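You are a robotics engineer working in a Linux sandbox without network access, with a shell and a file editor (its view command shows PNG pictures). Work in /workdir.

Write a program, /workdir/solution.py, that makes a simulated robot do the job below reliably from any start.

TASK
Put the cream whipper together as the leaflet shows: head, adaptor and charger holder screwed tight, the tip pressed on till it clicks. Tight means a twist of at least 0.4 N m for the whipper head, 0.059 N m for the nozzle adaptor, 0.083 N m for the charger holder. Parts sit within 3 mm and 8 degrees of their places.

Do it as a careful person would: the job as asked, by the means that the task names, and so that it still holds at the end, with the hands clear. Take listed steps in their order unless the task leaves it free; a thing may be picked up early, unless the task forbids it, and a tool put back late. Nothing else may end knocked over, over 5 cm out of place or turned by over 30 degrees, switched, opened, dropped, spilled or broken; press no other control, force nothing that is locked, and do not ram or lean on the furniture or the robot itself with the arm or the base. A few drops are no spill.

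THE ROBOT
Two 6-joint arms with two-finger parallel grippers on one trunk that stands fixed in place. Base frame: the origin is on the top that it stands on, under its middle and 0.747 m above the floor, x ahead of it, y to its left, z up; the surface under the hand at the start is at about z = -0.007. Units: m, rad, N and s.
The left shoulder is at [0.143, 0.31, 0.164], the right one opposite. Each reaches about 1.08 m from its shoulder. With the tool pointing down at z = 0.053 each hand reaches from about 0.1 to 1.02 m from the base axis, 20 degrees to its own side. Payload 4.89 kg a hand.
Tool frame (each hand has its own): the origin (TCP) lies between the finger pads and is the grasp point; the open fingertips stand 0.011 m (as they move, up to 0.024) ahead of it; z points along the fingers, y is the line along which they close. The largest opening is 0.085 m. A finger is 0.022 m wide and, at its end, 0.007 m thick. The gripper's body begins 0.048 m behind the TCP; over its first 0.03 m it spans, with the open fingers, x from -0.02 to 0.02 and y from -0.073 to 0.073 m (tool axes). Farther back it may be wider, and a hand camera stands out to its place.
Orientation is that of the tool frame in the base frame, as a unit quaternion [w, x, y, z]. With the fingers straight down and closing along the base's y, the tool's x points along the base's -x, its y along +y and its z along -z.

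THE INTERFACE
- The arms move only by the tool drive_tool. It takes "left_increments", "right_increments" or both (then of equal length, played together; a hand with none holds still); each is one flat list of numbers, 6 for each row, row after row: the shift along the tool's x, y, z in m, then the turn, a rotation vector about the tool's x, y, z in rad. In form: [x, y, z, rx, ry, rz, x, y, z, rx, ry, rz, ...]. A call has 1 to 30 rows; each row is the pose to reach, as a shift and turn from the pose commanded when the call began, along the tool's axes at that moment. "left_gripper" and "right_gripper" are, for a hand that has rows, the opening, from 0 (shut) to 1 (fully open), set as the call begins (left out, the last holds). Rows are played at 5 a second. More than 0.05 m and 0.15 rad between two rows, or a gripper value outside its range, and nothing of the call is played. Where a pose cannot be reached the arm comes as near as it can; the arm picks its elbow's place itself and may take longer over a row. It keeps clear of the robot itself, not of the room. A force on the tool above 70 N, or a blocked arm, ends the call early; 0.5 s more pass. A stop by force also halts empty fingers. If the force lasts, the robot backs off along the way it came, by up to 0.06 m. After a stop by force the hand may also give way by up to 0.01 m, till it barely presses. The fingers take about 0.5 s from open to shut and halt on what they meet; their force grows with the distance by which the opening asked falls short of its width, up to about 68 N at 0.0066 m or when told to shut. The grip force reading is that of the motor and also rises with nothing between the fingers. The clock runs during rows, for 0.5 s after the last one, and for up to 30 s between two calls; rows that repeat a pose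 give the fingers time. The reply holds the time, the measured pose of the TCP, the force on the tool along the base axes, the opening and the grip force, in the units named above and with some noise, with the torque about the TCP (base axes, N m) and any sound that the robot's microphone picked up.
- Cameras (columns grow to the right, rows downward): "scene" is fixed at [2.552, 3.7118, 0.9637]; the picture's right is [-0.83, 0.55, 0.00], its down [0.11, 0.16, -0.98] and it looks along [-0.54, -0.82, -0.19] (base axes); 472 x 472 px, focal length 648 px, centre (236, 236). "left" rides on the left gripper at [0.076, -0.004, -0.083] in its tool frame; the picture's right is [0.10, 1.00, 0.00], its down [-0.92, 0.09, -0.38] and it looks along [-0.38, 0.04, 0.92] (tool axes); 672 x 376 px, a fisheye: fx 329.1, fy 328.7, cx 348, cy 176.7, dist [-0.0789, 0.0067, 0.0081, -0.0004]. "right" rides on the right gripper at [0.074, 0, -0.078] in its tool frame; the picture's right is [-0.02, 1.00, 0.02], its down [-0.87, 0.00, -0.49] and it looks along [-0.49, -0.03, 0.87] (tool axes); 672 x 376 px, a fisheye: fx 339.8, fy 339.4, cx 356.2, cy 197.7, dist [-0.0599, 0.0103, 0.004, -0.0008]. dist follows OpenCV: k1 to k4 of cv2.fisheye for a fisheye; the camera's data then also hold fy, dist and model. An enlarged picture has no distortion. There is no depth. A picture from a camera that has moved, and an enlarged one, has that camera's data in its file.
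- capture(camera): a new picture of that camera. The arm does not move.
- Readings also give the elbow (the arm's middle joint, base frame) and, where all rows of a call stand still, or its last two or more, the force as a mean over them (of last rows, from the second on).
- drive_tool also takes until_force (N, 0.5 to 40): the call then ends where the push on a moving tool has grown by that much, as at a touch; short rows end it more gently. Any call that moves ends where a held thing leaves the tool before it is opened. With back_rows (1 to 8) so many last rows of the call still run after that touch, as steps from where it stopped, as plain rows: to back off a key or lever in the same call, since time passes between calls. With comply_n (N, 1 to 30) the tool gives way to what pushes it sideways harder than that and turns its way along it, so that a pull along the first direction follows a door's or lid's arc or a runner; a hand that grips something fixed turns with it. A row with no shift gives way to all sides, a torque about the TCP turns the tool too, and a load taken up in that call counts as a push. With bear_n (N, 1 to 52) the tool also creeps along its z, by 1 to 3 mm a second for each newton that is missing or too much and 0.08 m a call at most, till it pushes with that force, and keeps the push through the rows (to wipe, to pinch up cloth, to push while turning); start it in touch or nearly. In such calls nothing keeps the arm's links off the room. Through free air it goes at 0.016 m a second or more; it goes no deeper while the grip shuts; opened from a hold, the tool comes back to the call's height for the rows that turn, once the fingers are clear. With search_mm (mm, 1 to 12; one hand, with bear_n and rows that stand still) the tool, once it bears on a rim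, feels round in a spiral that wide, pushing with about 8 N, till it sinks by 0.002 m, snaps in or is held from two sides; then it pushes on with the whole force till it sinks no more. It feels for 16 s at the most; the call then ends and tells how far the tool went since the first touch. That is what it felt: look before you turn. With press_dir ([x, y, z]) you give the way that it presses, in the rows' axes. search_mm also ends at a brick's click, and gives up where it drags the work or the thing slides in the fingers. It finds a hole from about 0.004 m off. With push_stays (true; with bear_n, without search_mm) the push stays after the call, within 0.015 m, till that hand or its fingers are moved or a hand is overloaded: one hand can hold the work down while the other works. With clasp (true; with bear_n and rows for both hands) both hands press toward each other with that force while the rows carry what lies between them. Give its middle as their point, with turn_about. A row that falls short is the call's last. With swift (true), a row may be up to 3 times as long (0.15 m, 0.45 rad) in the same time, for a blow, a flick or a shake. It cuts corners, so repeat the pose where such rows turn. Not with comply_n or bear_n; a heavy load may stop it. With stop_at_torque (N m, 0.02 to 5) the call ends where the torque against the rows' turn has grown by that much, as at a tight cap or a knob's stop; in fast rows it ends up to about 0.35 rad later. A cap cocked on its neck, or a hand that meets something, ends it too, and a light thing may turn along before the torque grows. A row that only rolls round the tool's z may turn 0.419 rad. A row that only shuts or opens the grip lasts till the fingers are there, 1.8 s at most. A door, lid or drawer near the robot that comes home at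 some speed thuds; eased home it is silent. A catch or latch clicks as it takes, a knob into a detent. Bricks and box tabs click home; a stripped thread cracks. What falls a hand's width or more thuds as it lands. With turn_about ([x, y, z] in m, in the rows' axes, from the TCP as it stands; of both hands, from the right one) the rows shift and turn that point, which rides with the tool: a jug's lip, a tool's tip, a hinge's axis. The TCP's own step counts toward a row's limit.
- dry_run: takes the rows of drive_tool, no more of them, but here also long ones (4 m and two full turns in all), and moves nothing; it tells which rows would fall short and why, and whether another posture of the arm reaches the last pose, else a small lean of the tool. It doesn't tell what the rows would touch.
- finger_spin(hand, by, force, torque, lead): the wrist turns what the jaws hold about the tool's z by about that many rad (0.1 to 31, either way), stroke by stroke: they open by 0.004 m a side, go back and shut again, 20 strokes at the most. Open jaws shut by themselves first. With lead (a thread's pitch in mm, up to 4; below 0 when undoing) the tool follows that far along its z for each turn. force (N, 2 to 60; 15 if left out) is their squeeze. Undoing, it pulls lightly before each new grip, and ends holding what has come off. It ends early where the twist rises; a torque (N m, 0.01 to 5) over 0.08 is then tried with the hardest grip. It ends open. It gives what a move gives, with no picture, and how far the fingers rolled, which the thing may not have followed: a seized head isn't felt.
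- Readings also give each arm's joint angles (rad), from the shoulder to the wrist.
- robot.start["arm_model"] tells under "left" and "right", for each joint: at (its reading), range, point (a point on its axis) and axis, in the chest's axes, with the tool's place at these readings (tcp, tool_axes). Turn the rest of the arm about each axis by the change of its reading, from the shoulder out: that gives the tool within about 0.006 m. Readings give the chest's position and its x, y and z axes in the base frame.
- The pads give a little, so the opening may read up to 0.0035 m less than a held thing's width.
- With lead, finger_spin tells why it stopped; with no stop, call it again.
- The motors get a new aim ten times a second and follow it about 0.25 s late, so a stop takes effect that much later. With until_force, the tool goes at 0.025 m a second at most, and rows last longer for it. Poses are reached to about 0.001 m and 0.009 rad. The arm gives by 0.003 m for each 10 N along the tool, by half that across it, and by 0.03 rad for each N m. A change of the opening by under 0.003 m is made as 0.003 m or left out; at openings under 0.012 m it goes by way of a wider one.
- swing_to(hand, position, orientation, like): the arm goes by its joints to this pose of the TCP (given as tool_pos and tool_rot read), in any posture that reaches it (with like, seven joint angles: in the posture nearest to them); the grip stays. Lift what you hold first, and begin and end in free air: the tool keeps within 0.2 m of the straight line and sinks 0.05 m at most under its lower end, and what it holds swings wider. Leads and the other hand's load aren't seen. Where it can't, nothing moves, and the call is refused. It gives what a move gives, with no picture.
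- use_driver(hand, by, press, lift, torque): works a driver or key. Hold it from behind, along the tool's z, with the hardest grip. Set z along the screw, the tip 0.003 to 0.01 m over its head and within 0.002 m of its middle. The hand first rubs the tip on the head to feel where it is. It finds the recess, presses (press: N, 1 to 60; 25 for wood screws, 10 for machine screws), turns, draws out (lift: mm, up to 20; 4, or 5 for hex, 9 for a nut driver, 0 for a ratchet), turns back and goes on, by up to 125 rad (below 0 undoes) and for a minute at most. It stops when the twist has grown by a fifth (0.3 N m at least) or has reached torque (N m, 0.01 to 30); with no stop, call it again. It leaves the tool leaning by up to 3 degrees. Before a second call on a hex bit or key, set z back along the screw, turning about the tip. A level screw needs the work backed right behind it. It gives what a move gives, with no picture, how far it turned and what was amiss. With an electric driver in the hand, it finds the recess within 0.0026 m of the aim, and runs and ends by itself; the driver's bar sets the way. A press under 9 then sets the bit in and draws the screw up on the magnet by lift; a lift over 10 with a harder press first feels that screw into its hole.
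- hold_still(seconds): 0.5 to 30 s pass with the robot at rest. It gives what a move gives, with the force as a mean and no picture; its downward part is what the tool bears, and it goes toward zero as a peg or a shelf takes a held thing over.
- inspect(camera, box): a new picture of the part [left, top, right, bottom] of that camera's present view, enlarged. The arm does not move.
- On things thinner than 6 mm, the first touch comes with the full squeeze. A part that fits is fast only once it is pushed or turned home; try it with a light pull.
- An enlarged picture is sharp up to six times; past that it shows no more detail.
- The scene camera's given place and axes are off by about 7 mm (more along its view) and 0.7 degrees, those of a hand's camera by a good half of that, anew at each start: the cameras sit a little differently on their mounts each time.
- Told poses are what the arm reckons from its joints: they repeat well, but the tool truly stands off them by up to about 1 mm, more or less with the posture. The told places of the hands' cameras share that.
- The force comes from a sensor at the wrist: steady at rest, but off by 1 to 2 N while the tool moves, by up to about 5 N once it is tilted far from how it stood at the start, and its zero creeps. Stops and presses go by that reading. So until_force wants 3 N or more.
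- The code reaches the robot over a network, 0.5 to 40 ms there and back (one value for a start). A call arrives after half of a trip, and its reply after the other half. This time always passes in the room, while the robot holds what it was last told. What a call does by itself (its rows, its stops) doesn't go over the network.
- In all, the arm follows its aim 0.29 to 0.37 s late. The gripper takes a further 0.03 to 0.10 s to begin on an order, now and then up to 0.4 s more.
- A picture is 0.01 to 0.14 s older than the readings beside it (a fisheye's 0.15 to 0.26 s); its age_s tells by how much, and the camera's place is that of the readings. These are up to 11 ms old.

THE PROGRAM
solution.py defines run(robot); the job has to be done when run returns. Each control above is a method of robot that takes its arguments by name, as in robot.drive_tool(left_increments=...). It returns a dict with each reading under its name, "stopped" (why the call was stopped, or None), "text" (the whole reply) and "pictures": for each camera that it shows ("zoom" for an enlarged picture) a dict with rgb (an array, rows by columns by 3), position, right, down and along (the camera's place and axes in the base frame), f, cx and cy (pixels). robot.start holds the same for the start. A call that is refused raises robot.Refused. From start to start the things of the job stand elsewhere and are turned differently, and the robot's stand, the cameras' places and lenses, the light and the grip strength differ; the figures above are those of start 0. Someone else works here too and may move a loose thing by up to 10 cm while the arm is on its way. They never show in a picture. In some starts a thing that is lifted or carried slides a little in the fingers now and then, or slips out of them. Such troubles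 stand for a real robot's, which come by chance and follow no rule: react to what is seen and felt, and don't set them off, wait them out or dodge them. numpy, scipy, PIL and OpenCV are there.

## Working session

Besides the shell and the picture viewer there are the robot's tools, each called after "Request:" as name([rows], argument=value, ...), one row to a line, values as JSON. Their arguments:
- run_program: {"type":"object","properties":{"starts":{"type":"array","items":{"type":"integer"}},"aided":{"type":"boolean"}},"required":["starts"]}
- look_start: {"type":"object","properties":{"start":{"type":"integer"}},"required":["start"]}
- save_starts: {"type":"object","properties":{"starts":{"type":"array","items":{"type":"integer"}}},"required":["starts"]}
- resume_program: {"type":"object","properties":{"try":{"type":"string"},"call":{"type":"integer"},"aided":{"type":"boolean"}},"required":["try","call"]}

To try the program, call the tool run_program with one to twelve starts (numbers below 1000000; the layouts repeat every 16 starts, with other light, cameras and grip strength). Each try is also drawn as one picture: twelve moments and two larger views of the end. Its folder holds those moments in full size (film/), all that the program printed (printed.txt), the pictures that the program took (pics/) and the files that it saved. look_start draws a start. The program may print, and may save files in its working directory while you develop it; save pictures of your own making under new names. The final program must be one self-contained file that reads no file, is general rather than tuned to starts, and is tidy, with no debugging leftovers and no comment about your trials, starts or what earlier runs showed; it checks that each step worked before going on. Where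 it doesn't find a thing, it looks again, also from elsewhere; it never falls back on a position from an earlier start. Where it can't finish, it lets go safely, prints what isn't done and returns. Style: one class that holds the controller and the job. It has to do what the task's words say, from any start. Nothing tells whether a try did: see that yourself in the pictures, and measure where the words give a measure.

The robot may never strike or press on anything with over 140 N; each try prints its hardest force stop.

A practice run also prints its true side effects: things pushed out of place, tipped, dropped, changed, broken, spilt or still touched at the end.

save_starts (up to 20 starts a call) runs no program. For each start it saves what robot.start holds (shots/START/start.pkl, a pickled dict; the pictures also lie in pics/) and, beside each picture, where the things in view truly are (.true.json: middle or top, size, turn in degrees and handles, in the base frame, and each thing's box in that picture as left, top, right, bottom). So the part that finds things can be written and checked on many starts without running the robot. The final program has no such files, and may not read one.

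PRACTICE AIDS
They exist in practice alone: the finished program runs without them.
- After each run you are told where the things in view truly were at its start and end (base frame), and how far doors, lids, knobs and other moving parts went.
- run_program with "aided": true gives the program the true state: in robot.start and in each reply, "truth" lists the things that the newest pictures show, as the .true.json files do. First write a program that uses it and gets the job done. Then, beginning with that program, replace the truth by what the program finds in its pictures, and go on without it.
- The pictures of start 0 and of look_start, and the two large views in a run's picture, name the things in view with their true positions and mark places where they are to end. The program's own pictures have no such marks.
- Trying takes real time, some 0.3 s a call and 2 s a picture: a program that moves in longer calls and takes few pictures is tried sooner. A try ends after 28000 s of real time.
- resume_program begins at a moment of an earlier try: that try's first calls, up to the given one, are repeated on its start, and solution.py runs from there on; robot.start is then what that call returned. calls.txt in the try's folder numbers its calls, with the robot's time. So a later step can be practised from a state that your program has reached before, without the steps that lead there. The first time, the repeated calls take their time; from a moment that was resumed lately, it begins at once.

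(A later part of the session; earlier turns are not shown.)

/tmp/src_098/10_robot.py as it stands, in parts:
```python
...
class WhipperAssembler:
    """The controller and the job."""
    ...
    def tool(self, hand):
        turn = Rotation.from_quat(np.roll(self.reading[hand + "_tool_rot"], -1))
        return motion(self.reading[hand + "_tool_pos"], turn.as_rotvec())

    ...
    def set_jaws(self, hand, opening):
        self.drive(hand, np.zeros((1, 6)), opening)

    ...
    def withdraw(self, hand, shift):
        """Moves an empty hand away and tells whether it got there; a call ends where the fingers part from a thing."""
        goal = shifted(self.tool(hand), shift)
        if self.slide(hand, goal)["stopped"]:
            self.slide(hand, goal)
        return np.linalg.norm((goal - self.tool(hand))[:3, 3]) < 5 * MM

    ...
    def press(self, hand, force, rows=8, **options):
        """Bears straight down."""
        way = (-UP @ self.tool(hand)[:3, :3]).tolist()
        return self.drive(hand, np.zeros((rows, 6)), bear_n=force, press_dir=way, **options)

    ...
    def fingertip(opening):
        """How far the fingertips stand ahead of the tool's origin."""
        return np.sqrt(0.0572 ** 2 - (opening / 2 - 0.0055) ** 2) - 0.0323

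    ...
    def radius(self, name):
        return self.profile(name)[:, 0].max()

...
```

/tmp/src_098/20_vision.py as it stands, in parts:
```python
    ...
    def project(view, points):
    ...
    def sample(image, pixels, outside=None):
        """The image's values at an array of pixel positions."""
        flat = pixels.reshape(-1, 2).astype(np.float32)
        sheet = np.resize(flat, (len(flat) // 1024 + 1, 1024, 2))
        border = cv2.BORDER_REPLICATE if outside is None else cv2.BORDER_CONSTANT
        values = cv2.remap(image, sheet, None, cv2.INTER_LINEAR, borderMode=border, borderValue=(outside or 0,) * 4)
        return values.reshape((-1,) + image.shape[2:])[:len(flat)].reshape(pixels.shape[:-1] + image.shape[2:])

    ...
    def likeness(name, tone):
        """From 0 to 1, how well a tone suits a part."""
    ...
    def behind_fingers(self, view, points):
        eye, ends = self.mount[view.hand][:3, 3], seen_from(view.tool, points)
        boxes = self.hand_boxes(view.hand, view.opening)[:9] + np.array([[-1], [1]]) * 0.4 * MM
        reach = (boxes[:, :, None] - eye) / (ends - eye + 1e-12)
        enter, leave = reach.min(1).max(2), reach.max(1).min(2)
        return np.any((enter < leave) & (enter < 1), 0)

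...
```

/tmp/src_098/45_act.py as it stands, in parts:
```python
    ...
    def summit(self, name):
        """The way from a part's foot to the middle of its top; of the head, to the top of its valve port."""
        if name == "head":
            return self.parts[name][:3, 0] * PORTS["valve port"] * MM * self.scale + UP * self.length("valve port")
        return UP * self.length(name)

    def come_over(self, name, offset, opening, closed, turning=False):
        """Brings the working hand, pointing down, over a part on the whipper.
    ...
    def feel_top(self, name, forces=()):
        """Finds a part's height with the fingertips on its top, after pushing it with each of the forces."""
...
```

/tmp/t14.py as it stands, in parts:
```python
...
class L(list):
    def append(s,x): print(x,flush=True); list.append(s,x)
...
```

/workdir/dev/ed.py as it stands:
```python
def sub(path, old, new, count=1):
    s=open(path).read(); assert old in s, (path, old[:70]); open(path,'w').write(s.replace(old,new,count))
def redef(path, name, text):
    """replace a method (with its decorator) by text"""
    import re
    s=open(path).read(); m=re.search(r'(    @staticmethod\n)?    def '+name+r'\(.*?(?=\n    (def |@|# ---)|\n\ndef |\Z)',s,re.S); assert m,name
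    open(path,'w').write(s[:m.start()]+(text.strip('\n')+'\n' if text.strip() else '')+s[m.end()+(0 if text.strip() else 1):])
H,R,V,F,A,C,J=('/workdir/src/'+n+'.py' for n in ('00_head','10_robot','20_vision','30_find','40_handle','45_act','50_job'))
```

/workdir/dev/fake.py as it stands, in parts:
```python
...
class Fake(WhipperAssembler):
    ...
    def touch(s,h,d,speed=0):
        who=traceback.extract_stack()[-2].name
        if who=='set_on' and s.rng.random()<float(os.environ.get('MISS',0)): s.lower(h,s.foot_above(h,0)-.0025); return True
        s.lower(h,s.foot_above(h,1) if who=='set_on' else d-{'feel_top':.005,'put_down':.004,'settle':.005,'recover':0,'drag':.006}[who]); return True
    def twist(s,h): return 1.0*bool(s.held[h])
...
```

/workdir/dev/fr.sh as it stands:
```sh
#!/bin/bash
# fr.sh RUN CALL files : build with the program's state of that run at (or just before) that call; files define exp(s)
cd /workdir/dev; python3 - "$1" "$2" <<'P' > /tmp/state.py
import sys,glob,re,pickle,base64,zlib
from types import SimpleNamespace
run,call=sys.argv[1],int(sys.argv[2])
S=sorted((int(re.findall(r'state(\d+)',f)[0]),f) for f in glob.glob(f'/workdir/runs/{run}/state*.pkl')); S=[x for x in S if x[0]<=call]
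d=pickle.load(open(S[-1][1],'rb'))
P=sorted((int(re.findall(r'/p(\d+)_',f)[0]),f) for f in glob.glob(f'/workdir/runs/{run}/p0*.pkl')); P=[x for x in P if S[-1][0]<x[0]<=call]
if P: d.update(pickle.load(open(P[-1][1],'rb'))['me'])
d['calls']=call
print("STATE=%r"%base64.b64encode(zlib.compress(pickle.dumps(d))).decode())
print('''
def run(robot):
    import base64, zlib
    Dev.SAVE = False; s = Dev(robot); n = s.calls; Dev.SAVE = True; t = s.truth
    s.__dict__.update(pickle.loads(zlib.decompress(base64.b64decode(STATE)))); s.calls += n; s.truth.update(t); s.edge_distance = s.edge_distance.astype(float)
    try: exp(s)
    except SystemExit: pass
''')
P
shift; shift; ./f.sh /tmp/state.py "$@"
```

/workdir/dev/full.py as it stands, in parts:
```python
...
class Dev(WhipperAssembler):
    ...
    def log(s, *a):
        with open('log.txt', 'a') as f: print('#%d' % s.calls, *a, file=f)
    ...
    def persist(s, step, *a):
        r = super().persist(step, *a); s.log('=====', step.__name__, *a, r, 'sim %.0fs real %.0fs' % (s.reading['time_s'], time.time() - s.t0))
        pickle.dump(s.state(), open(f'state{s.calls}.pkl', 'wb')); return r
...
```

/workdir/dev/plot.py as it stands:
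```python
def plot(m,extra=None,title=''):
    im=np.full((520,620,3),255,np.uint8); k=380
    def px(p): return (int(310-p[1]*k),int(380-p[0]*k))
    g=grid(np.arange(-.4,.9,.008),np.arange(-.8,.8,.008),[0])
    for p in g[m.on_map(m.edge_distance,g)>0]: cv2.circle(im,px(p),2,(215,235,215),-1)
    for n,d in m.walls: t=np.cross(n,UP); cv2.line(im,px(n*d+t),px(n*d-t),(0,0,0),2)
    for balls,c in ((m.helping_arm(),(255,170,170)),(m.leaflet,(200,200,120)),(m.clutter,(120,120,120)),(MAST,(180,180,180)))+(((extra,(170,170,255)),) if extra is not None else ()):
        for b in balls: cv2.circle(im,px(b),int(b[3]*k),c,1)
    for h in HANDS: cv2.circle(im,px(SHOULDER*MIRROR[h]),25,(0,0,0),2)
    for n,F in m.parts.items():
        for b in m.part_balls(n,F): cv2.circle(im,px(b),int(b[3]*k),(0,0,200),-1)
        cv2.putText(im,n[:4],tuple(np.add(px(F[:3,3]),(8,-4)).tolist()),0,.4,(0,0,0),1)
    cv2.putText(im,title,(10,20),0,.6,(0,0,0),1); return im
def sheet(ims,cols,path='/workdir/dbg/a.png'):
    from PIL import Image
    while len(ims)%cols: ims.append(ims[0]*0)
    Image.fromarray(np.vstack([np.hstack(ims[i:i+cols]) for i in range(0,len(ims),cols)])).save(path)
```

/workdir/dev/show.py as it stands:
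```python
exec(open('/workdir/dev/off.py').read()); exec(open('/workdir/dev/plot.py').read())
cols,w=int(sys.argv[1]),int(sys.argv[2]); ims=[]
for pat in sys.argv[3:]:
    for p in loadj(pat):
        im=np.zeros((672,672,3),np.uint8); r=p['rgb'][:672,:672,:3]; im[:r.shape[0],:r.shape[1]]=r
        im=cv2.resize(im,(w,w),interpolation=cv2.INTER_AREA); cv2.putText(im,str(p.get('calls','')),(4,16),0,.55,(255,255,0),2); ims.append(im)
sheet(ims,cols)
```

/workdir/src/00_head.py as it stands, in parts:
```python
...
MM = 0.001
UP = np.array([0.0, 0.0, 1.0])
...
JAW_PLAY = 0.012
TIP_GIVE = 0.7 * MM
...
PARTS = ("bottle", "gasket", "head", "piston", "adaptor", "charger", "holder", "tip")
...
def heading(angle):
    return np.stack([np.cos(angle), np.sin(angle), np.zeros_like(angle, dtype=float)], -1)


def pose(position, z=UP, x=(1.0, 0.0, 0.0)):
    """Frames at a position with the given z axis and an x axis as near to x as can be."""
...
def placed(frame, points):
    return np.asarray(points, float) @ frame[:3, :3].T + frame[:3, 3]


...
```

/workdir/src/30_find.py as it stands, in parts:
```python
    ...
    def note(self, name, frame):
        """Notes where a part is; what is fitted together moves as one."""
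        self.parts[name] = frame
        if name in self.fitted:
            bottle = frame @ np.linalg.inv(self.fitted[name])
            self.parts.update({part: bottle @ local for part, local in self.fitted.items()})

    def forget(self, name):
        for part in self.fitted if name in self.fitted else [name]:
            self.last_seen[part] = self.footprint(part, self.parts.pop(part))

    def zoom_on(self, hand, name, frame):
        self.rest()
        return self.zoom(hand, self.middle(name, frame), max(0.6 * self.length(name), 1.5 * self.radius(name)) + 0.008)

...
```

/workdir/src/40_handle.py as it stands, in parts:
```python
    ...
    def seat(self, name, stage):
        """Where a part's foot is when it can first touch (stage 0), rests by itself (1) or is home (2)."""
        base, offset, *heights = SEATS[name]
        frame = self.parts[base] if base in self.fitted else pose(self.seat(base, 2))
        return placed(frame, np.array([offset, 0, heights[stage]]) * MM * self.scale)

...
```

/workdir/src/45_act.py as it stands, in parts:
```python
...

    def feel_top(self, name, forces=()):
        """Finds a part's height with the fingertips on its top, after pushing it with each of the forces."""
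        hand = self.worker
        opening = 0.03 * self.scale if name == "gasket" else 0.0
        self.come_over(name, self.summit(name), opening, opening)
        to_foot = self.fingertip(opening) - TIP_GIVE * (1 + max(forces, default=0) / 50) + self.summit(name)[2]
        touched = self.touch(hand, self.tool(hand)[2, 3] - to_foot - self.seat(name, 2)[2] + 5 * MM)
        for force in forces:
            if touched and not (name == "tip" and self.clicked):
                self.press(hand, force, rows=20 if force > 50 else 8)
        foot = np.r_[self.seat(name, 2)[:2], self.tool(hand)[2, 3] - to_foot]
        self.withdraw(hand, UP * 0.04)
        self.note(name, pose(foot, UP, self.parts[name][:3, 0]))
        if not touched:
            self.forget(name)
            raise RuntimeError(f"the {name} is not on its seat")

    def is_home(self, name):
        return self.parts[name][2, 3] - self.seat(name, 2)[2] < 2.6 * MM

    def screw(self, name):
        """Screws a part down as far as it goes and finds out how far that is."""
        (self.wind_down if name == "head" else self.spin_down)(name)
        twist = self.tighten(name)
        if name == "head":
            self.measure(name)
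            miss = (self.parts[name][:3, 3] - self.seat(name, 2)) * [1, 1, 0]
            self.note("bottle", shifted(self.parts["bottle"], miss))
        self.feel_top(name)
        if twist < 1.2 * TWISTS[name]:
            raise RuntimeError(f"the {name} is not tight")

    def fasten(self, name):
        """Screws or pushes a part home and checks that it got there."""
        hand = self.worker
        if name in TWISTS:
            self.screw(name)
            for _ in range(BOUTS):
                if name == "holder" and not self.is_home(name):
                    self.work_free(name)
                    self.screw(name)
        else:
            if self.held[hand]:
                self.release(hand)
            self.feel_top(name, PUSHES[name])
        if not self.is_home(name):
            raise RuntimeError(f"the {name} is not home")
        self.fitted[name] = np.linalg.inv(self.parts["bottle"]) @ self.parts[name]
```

```bash
cd /workdir/dev; cat > gk2.py <<'E'
import glob,re
for d in sorted(glob.glob('/workdir/runs/08[89]_start*')+glob.glob('/workdir/runs/093_start*')+glob.glob('/workdir/runs/102_start*')):
    L=open(d+'/log.txt').read().split('\n')
    for i,l in enumerate(L):
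        if 'HOME gasket' in l:
            z=[float(re.findall(r'\(([-\d.]+) ([-\d.]+) ([-\d.]+)\) F',x)[0][2]) for x in L[i-3:i] if ') F' in x]
            w=[x.split()[-1] for x in L[i-3:i]]
            h=float(re.findall(r'HOME gasket \(([-\d.]+)',l)[0])
            print(d[-12:],[round(a-z[-1]+h,1) for a in z],w)
E
python3 gk2.py; grep -n "def set_jaws" -A14 ../src/10_robot.py; grep -n "def press" -A12 ../src/10_robot.py;  grep -n "def touch" -A12 ../src/10_robot.py
```

```text
088_start176 [-19.2, -19.6, 0.4] ['0.0308', '0.0316', '0.03']
088_start177 [-15.6, -16.5, -0.3] ['0.0336', '0.0339', '0.0319']
088_start178 [-15.0, -15.2, 0.2] ['0.0316', '0.0316', '0.0295']
088_start179 [-17.4, -17.6, -0.3] ['0.0304', '0.0317', '0.0296']
088_start180 [-19.2, -19.5, 0.6] ['0.0307', '0.0316', '0.03']
088_start181 [-18.7, -19.1, 0.4] ['0.0327', '0.0336', '0.0309']
088_start182 [-17.3, -17.6, 1.0] ['0.0325', '0.0335', '0.0315']
088_start183 [-19.4, -19.7, 0.1] ['0.0333', '0.0352', '0.0315']
088_start184 [-16.7, -16.9, 0.9] ['0.0337', '0.0341', '0.0224']
088_start185 [-18.7, -18.9, 1.1] ['0.0308', '0.0313', '0.0299']
088_start186 [-18.8, -19.3, 0.2] ['0.0319', '0.03', '0.0315']
088_start187 [-20.2, -20.3, -0.1] ['0.0316', '0.0335', '0.0316']
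089_start189 [-41.1, -19.6, -0.5] ['0.0328', '0.0312', '0.0312']
089_start190 [-18.6, -18.9, -0.3] ['0.0348', '0.0355', '0.0333']
089_start191 [-18.7, -19.3, 0.0] ['0.0304', '0.0341', '0.0313']
089_start192 [1.1, 0.7, 0.6] ['0.03', '0.0304', '0.0312']
089_start195 [-17.0, -17.2, 0.6] ['0.0304', '0.0311', '0.0301']
089_start197 [-20.2, -20.5, -0.7] ['0.0329', '0.0336', '0.0311']
089_start201 [-19.6, -19.7, -0.4] ['0.0312', '0.0316', '0.0304']
089_start202 [-19.9, -20.1, -0.1] ['0.0313', '0.0317', '0.0302']
089_start204 [-22.3, -22.7, -0.7] ['0.0313', '0.0327', '0.0305']
089_start206 [-16.7, -17.0, 0.6] ['0.034', '0.0347', '0.0331']
089_start222 [6.7, 0.1, -0.1] ['0.0331', '0.0341', '0.0345']
093_start188 [-21.0, -21.2, -0.3] ['0.0316', '0.032', '0.0308']
093_start224 [-19.9, -20.1, 0.6] ['0.0308', '0.0319', '0.0304']
093_start225 [7.6, 6.0, 6.0] ['0.0323', '0.0349', '0.0332']
093_start225 [-16.8, -17.1, -0.2] ['0.0336', '0.0349', '0.0323']
093_start226 [-14.7, -14.9, 0.5] ['0.0313', '0.0316', '0.0292']
093_start227 [1.2, 0.6, 0.4] ['0.03', '0.0304', '0.0307']
093_start228 [-19.1, -19.2, 0.8] ['0.0312', '0.0324', '0.0304']
093_start229 [-18.5, -18.7, 0.7] ['0.0316', '0.0325', '0.0308']
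093_start231 [-19.6, -19.8, -0.2] ['0.0331', '0.034', '0.0308']
093_start232 [-16.0, -16.2, 1.1] ['0.0323', '0.0333', '0.0323']
093_start233 [-19.8, -19.9, 0.8] ['0.0304', '0.0308', '0.03']
093_start234 [-18.5, -18.7, 0.3] ['0.0319', '0.0323', '0.0312']
102_start188 [-22.3, -22.4, 0.5] ['0.0312', '0.0324', '0.0312']
102_start225 [-2.4, -3.0, -9.5] ['0.0319', '0.0315', '0.0389']
102_start226 [-15.6, -15.8, 0.5] ['0.0308', '0.0316', '0.0292']
102_start227 [6.4, 1.1, 0.9] ['0.0297', '0.03', '0.0304']
102_start228 [-18.7, -18.8, 0.4] ['0.032', '0.032', '0.03']
102_start233 [-19.0, -19.2, 1.1] ['0.0304', '0.0308', '0.0296']
102_start234 [-19.0, -19.2, 0.0] ['0.0319', '0.0323', '0.0312']
67:    def set_jaws(self, hand, opening):
68-        self.drive(hand, np.zeros((1, 6)), opening)
69-
70-    def rest(self):
71-        self.call("hold_still", seconds=0.5)
72-
73-    def slide(self, hand, goal, speed=0.1, **options):
74-        """Moves the tool along a straight line."""
75-        step = step_between(self.tool(hand), goal)
76-        count = max(np.linalg.norm(step[:3]) * 5 / speed, np.linalg.norm(step[3:]) / 0.13)
77-        count = int(np.clip(np.ceil(count), 1, 30))
78-        return self.drive(hand, np.outer(np.arange(1, count + 1) / count, step), **options)
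79-
80-    def lower(self, hand, distance, speed=0.1, **options):
81-        return self.slide(hand, shifted(self.tool(hand), -UP * distance), speed, **options)
94:    def press(self, hand, force, rows=8, **options):
95-        """Bears straight down."""
96-        way = (-UP @ self.tool(hand)[:3, :3]).tolist()
97-        return self.drive(hand, np.zeros((rows, 6)), bear_n=force, press_dir=way, **options)
98-
99-    def align(self, hand, goal, tolerance=0.35 * MM):
100-        """Moves along a straight line and takes out what the arm leaves over sideways."""
101-        if self.slide(hand, goal)["stopped"] or np.linalg.norm((goal - self.tool(hand))[:3, 3]) > 3 * MM:
102-            raise RuntimeError(f"the {hand} hand did not get there")
103-        for _ in range(6):
104-            tool = self.tool(hand)
105-            miss = (goal - tool)[:3, 3] * [1, 1, 0]
106-            if np.linalg.norm(miss) < tolerance:
90:    def touch(self, hand, distance, speed=0.012):
91-        """Lowers the tool until it meets something; tells whether it did."""
92-        return bool(self.lower(hand, distance, speed, until_force=4)["stopped"])
93-
94-    def press(self, hand, force, rows=8, **options):
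95-        """Bears straight down."""
96-        way = (-UP @ self.tool(hand)[:3, :3]).tolist()
97-        return self.drive(hand, np.zeros((rows, 6)), bear_n=force, press_dir=way, **options)
98-
99-    def align(self, hand, goal, tolerance=0.35 * MM):
100-        """Moves along a straight line and takes out what the arm leaves over sideways."""
101-        if self.slide(hand, goal)["stopped"] or np.linalg.norm((goal - self.tool(hand))[:3, 3]) > 3 * MM:
102-            raise RuntimeError(f"the {hand} hand did not get there")
```

```bash
cd /workdir/dev; grep -B5 "HOME gasket" ../runs/088_start176/log.txt | cut -c1-220; cp -r ../src /tmp/src_102; python3 - <<'E'
exec(open('ed.py').read())
redef(C,'feel_top','''    def feel_top(self, name, forces=()):
        """Finds a part's height with the fingertips on its top, after pushing it harder and harder till it is home."""
        hand, home = self.worker, self.seat(name, 2)
        opening = 0.03 * self.scale if name == "gasket" else 0.0
        self.come_over(name, self.summit(name), opening, opening)
        to_foot = self.fingertip(opening) - TIP_GIVE * (1 + max(forces, default=0) / 50) + self.summit(name)[2]

        def gap():
            return self.tool(hand)[2, 3] - to_foot - home[2]

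        touched = self.touch(hand, gap() + 5 * MM)
        for force in forces:
            if touched and not {"tip": self.clicked, "gasket": force > forces[0] and gap() < 1.5 * MM}.get(name):
                self.press(hand, force, rows=20 if force > 50 else 8)
        height = gap()
        self.withdraw(hand, UP * 0.04)
        self.note(name, pose(home + UP * height, UP, self.parts[name][:3, 0]))
        if not touched or height < -4.5 * MM:
            self.forget(name)
            raise RuntimeError(f"the {name} is not on its seat")

    def check_gasket(self):
        """Makes sure that the gasket's flange shows all round the bottle's mouth."""
        frame = self.parts["gasket"]
        self.set_jaws(self.worker, 2 * (self.radius("gasket") + JAW_PLAY))
        view = self.zoom_on(self.worker, "gasket", frame)
        ring = placed(frame, (18 * heading(np.arange(36) * np.pi / 18) + 9.4 * UP) * MM * self.scale)
        tones = self.sample(view.tone, self.project(view, ring[~self.behind_fingers(view, ring)]))
        if self.likeness("gasket", tones).mean() < 0.65:
            self.forget("gasket")
            raise RuntimeError("the gasket is not on its seat")
''')
sub(C,'''            raise RuntimeError(f"the {name} is not home")
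''','''            raise RuntimeError(f"the {name} is not home")
        if name == "gasket":
            self.check_gasket()
''')
E
cat >> full.py <<'E'
def _cg(s):
    s.tag = 'check'; L = s.likeness; got = []
    s.likeness = lambda n, t: got.append(L(n, t)) or got[-1]
    try: WhipperAssembler.check_gasket(s)
    finally: del s.likeness; s.log('RING', [(len(g), round(float(g.mean()), 2)) for g in got])
Dev.check_gasket = _cg
E
cat > radd2.py <<'E'
def exp(s):
    s.LIMIT = 1500
    n = next(n for n in PARTS if n not in s.fitted)
    if s.held[s.worker]:
        g = s.held[s.worker]; g.carried = False; s.note(n, s.tool(s.worker) @ g.frame)
    print(s.persist(s.add, n))
E
sed -n 168,182p ../runs/102_start225/calls.txt | cut -c1-200; ./fr.sh 102_start225 171 radd2.py; grep -n "sight\|measure" fake.py | head
```

```text
#220 foot gasket (0.6 -0.2 2.5)
#226    . L {'until_force': 4} ['stopped in row 6 (left hand): the force on the tool changed by as much as was asked'] (242.1 -1.5 149.1) F [-0.9, 0.0, 0.0] M [0.02, -0.14, 0.02] w 0.03
#227    . L {'bear_n': 32} [] (242.9 -1.6 143.4) F [-4.4, 5.2, 32.7] M [0.1, 0.2, 0.25] w 0.0308
#228    . L {'bear_n': 50} [] (243.1 -2.2 143.0) F [-5.9, 7.1, 50.5] M [0.29, 0.42, 0.19] w 0.0316
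#229    . L {} ['stopped in row 2 (left hand): the held thing left the tool'] (242.4 -1.1 163.0) F [-0.6, -0.1, -0.1] M [0.03, -0.07, -0.02] w 0.03
#230 HOME gasket (0.4) 
168 293.1 s drive_tool
169 294.1 s drive_tool
170 295.1 s drive_tool
171 296.6 s drive_tool
172 297.9 s drive_tool
173 299.1 s drive_tool
174 300.1 s drive_tool
175 301.0 s drive_tool
176 301.8 s drive_tool
177 304.4 s drive_tool
178 307.3 s drive_tool
179 309.3 s drive_tool
180 310.5 s drive_tool
181 310.5 s inspect
182 313.3 s drive_tool
72:    def sightings(s,n,V):
```

```bash
cd /workdir; diff -r /tmp/src_102 src; tail -12 solution.py | cut -c1-160; tail -8 dev/full.py | cut -c1-160
```

```text
diff -r /tmp/src_102/45_act.py src/45_act.py
315,316c315,316
<         """Finds a part's height with the fingertips on its top, after pushing it with each of the forces."""
<         hand = self.worker
---
>         """Finds a part's height with the fingertips on its top, after pushing it harder and harder till it is home."""
>         hand, home = self.worker, self.seat(name, 2)
320c320,324
<         touched = self.touch(hand, self.tool(hand)[2, 3] - to_foot - self.seat(name, 2)[2] + 5 * MM)
---
> 
>         def gap():
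>             return self.tool(hand)[2, 3] - to_foot - home[2]
> 
>         touched = self.touch(hand, gap() + 5 * MM)
322c326
<             if touched and not (name == "tip" and self.clicked):
---
>             if touched and not {"tip": self.clicked, "gasket": force > forces[0] and gap() < 1.5 * MM}.get(name):
324c328
<         foot = np.r_[self.seat(name, 2)[:2], self.tool(hand)[2, 3] - to_foot]
---
>         height = gap()
326,327c330,331
<         self.note(name, pose(foot, UP, self.parts[name][:3, 0]))
<         if not touched:
---
>         self.note(name, pose(home + UP * height, UP, self.parts[name][:3, 0]))
>         if not touched or height < -4.5 * MM:
330a335,345
>     def check_gasket(self):
>         """Makes sure that the gasket's flange shows all round the bottle's mouth."""
>         frame = self.parts["gasket"]
>         self.set_jaws(self.worker, 2 * (self.radius("gasket") + JAW_PLAY))
>         view = self.zoom_on(self.worker, "gasket", frame)
>         ring = placed(frame, (18 * heading(np.arange(36) * np.pi / 18) + 9.4 * UP) * MM * self.scale)
>         tones = self.sample(view.tone, self.project(view, ring[~self.behind_fingers(view, ring)]))
>         if self.likeness("gasket", tones).mean() < 0.65:
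>             self.forget("gasket")
>             raise RuntimeError("the gasket is not on its seat")
> 
360a376,377
>         if name == "gasket":
>             self.check_gasket()
    import base64, zlib
    Dev.SAVE = False; s = Dev(robot); n = s.calls; Dev.SAVE = True; t = s.truth
    s.__dict__.update(pickle.loads(zlib.decompress(base64.b64decode(STATE)))); s.calls += n; s.truth.update(t); s.edge_distance = s.edge_distance.astype(float)
    try: exp(s)
    except SystemExit: pass

def exp(s):
    s.LIMIT = 1500
    n = next(n for n in PARTS if n not in s.fitted)
    if s.held[s.worker]:
        g = s.held[s.worker]; g.carried = False; s.note(n, s.tool(s.worker) @ g.frame)
    print(s.persist(s.add, n))
    try: Dev(robot).assemble()
    except SystemExit: pass
def _cg(s):
    s.tag = 'check'; L = s.likeness; got = []
    s.likeness = lambda n, t: got.append(L(n, t)) or got[-1]
    try: WhipperAssembler.check_gasket(s)
    finally: del s.likeness; s.log('RING', [(len(g), round(float(g.mean()), 2)) for g in got])
Dev.check_gasket = _cg
```

Request:
resume_program(try="102_start225", call=171, aided=true)

```text
start 225: the program ran to its end; ended at 645 s after 229 calls; force stops 0; side effects: whipper bottle is still touched; picture: runs/103_start225/film.png
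truly, at the start (base frame, m): whipper bottle middle [0.195, 0.161, 0.063], turned 116.0 degrees; head gasket middle [0.233, 0.067, 0.002], turned -128.0 degrees; valve piston middle [0.311, 0.137, 0.009], turned -35.0 degrees; gas charger middle [0.202, 0.001, 0.03], turned 1.0 degrees; whipper head middle [0.356, 0.236, 0.019], turned 43.0 degrees; nozzle adaptor middle [0.471, 0.062, 0.008], turned 171.0 degrees; charger holder middle [0.459, 0.143, 0.011], turned -126.0 degrees; piping tip middle [0.246, -0.069, 0.006], turned 174.0 degrees; leaflet middle [0.646, 0.035, 0.126], turned -94.0 degrees; grey drying board middle [0.357, -0.152, 0.005], turned -72.0 degrees
truly, at the end (base frame, m): whipper bottle middle [0.45, -0.104, 0.063], turned 155.0 degrees; head gasket middle [0.45, -0.104, 0.127], turned 91.0 degrees; valve piston middle [0.311, 0.137, 0.009], turned -35.0 degrees; gas charger middle [0.202, 0.001, 0.03], turned 1.0 degrees; whipper head middle [0.356, 0.236, 0.019], turned 43.0 degrees; nozzle adaptor middle [0.471, 0.062, 0.008], turned 171.0 degrees; charger holder middle [0.459, 0.143, 0.011], turned -126.0 degrees; piping tip middle [0.246, -0.069, 0.006], turned 174.0 degrees; grey drying board middle [0.357, -0.152, 0.005], turned -72.0 degrees; leaflet middle [0.648, 0.036, 0.126], turned -93.0 degrees
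True
```

```bash
cd /workdir; cut -c1-220 runs/103_start225/log.txt; ls runs/103_start225 | grep '^p0' | tr '\n' ' '
```

```text
#179 HOME gasket (5.8) ERR (-5.1 -11.0 -5.8) tilt 1/73
#179 !! SETBACK RuntimeError('the left hand did not get there') align<come_over<feel_top<fasten<add<persist
#185    . L {'until_force': 4} ['stopped in row 2 (left hand): the force on the tool changed by as much as was asked'] (449.4 -104.6 173.0) F [-0.5, 0.0, 2.0] M [-0.01, 0.02, -0.01] w 0.0323
#186    . L {'bear_n': 32} [] (454.5 -100.0 155.0) F [9.3, 16.3, 17.4] M [0.08, -0.26, -0.08] w 0.038
#187    . L {} ['stopped in row 3 (left hand): the held thing left the tool'] (449.2 -103.8 180.8) F [-1.0, 0.4, 0.2] M [-0.12, -0.05, 0.0] w 0.0323
#191 RING [(36, 0.0)]
#192 !! SETBACK RuntimeError('the gasket is not on its seat') check_gasket<_cg<fasten<add<persist
#200 examine gasket (449.0 -104.3 122.4) x0 [0.09, 0.11, 0.09, 0.08, 0.08, 0.14]  scale 1.080
#224 examine gasket (196.1 -246.8 -2.4) x0 [0.0, 0.0, 0.0, 0.0, 0.0, 0.0]  scale 1.080
#232 examine gasket (516.3 129.8 -2.4) x0 [0.02, 0.02, 0.02, 0.02, 0.02, 0.03]  scale 1.080
#239 examine gasket (240.4 92.9 -2.4) x0 [0.0, 0.0, 0.0, 0.0, 0.0, 0.0]  scale 1.080
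#247 examine gasket (255.8 32.1 -2.4) x0 [0.0, 0.0, 0.01, 0.01, 0.0, 0.01]  scale 1.080
#270 examine gasket (573.7 -278.6 -2.4) x0 [0.02, 0.01, 0.03, 0.02, 0.02, 0.15]  scale 1.080
#278 examine gasket (560.7 305.8 -2.4) x0 [0.0, 0.0, 0.01, 0.01, 0.01, 0.01]  scale 1.080
#285 examine gasket (160.5 -208.1 -2.4) x0 [0.0, 0.0, 0.0, 0.0, 0.0, 0.0]  scale 1.080
#292 examine gasket (173.8 199.6 -2.4) x0 [0.0, 0.0, 0.0, 0.0, 0.0, 0.0]  scale 1.080
#315 examine gasket (122.0 -300.2 -2.4) x0 [0.02, 0.01, 0.03, 0.03, 0.03, 0.09]  scale 1.080
#323 examine gasket (-64.7 -68.2 -2.4) x0 [0.03, 0.02, 0.03, 0.03, 0.03, 0.03]  scale 1.080
#325    . L {} ['heard: thud'] (440.0 279.2 162.6) F [-0.6, 0.8, -0.8] M [-0.13, -0.1, -0.01] w 0.0853
#330 examine gasket (438.2 281.5 -2.4) x0 [0.0, 0.0, 0.01, 0.01, 0.01, 0.01]  scale 1.080
#337 examine gasket (301.7 220.3 -2.4) x0 [0.01, 0.02, 0.03, 0.03, 0.02, 0.03]  scale 1.080
#361 examine gasket (511.1 235.6 -2.4) x30 [0.44, 0.19, 0.17, 0.17, 0.16, 0.65] ERR (0.6 -0.7 0.7) tilt 0/0 scale 1.080
#369 measure bottle [0.53] (0.8 -1.0 0.0) ERR (-0.2 -1.2 0.5) tilt 0/0
#369 TAKE left gasket lean 0 to axis 0
#373 sight left gasket [0.67] (-0.5 -0.2 0.0) ERR (0.1 -0.8 0.7) tilt 0/0
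#377    . L {'until_force': 6} [] (509.2 237.4 23.9) F [-0.5, 0.8, -0.1] M [-0.13, -0.08, 0.01] w 0.0592
#378    . L {'left_gripper': 0.0} [] (509.4 237.7 26.0) F [0.1, 0.2, 1.4] M [-0.08, -0.08, -0.02] w 0.0221
#381 grip gasket [0.71, 0.71] (-1.1 0.0 0.6) 0.6deg ERR (1.0 -0.3 -0.8) tilt 1/1
#384 grip gasket [0.68, 0.68] (0.2 -0.0 -0.3) 0.3deg ERR (-0.2 -1.4 0.1) tilt 1/1
#386    . L {'until_force': 4} ['stopped in row 6 (left hand): the force on the tool changed by as much as was asked'] (449.6 -105.6 151.2) F [-0.9, 1.3, 0.2] M [-0.19, -0.16, 0.04] w 0.0221
#386 foot gasket (0.2 -0.5 -4.6)
#386 foot gasket (0.2 -0.5 -4.6)
#393    . L {'until_force': 4} ['stopped in row 7 (left hand): the force on the tool changed by as much as was asked'] (450.1 -105.7 155.4) F [-0.7, 1.2, 0.8] M [-0.13, -0.13, 0.03] w 0.0328
#394    . L {'bear_n': 32} [] (450.0 -105.7 154.9) F [-6.2, 4.6, 32.3] M [0.03, 0.0, 0.04] w 0.034
#395    . L {} ['stopped in row 3 (left hand): the held thing left the tool'] (449.9 -105.7 179.8) F [-0.8, 0.8, -0.7] M [-0.11, -0.13, 0.0] w 0.0328
#399 RING [(36, 1.0)]
#400 HOME gasket (-0.1) ERR (-0.3 -1.3 0.3) tilt 0/0
#400 ===== add gasket True sim 645s real 529s
p0179_x_gasket.pkl p0191_x_check.pkl p0192_x_gasket.pkl p0196_examine_gasket.pkl p0200_examine_gasket.pkl p0204_search_gasket.pkl p0207_search_gasket.pkl p0210_search_gasket.pkl p0213_search_gasket.pkl p0216_search_gasket.pkl p0220_examine_gasket.pkl p0224_examine_gasket.pkl p0228_examine_gasket.pkl p0232_examine_gasket.pkl p0235_examine_gasket.pkl p0239_examine_gasket.pkl p0243_examine_gasket.pkl p0247_examine_gasket.pkl p0251_search_gasket.pkl p0254_search_gasket.pkl p0257_search_gasket.pkl p0260_search_gasket.pkl p0263_search_gasket.pkl p0266_examine_gasket.pkl p0270_examine_gasket.pkl p0274_examine_gasket.pkl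 p0278_examine_gasket.pkl p0281_examine_gasket.pkl p0285_examine_gasket.pkl p0288_examine_gasket.pkl p0292_examine_gasket.pkl p0297_search_gasket.pkl p0300_search_gasket.pkl p0303_search_gasket.pkl p0306_search_gasket.pkl p0309_search_gasket.pkl p0312_examine_gasket.pkl p0315_examine_gasket.pkl p0319_examine_gasket.pkl p0323_examine_gasket.pkl p0326_examine_gasket.pkl p0330_examine_gasket.pkl p0333_examine_gasket.pkl p0337_examine_gasket.pkl p0342_search_gasket.pkl p0345_search_gasket.pkl p0348_search_gasket.pkl p0351_search_gasket.pkl p0354_search_gasket.pkl p0357_examine_gasket.pkl p0361_examine_gasket.pkl p0365_measure_bottle.pkl p0369_measure_bottle.pkl p0373_sight_gasket.pkl p0381_measure_grip_gasket.pkl p0384_measure_grip_gasket.pkl p0399_x_check.pkl p0400_x_gasket.pkl 
```

```bash
cd /workdir; cat src/[0-5]*.py > /tmp/final.py; python3 -m py_compile /tmp/final.py && awk 'length>120{print FILENAME": "FNR}' /tmp/final.py; python3 -m pyflakes /tmp/final.py 2>&1 | head; printf 'def run(robot):\n    print("time check")\n' > solution.py
```

```text
python3.13: No module named pyflakes
```

Request:
resume_program(try="102_start225", call=1)

```text
start 225: the program ran to its end; ended at 1 s after 0 calls; force stops 0; side effects: none; picture: runs/104_start225/film.png
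truly, at the start (base frame, m): whipper bottle middle [0.195, 0.161, 0.063], turned 116.0 degrees; head gasket middle [0.233, 0.067, 0.002], turned -128.0 degrees; valve piston middle [0.311, 0.137, 0.009], turned -35.0 degrees; gas charger middle [0.202, 0.001, 0.03], turned 1.0 degrees; whipper head middle [0.356, 0.236, 0.019], turned 43.0 degrees; nozzle adaptor middle [0.471, 0.062, 0.008], turned 171.0 degrees; charger holder middle [0.459, 0.143, 0.011], turned -126.0 degrees; piping tip middle [0.246, -0.069, 0.006], turned 174.0 degrees; leaflet middle [0.646, 0.035, 0.126], turned -94.0 degrees; grey drying board middle [0.357, -0.152, 0.005], turned -72.0 degrees
truly, at the end (base frame, m): whipper bottle middle [0.195, 0.161, 0.063], turned 116.0 degrees; head gasket middle [0.233, 0.067, 0.002], turned -128.0 degrees; valve piston middle [0.311, 0.137, 0.009], turned -35.0 degrees; gas charger middle [0.202, 0.001, 0.03], turned 1.0 degrees; whipper head middle [0.356, 0.236, 0.019], turned 43.0 degrees; nozzle adaptor middle [0.471, 0.062, 0.008], turned 171.0 degrees; charger holder middle [0.459, 0.143, 0.011], turned -126.0 degrees; piping tip middle [0.246, -0.069, 0.006], turned 174.0 degrees; leaflet middle [0.646, 0.035, 0.126], turned -94.0 degrees; grey drying board middle [0.357, -0.152, 0.005], turned -72.0 degrees
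time check
```

```bash
cd /workdir; cp /tmp/final.py solution.py; cd dev; python3 show.py 4 400 '103_start225/p0179*' '103_start225/p0191*' '103_start225/p0192*' '103_start225/p0204*' '103_start225/p0309*' '103_start225/p0342*' '103_start225/p0399*' '103_start225/p0400*'
```

```text
(no output)
```

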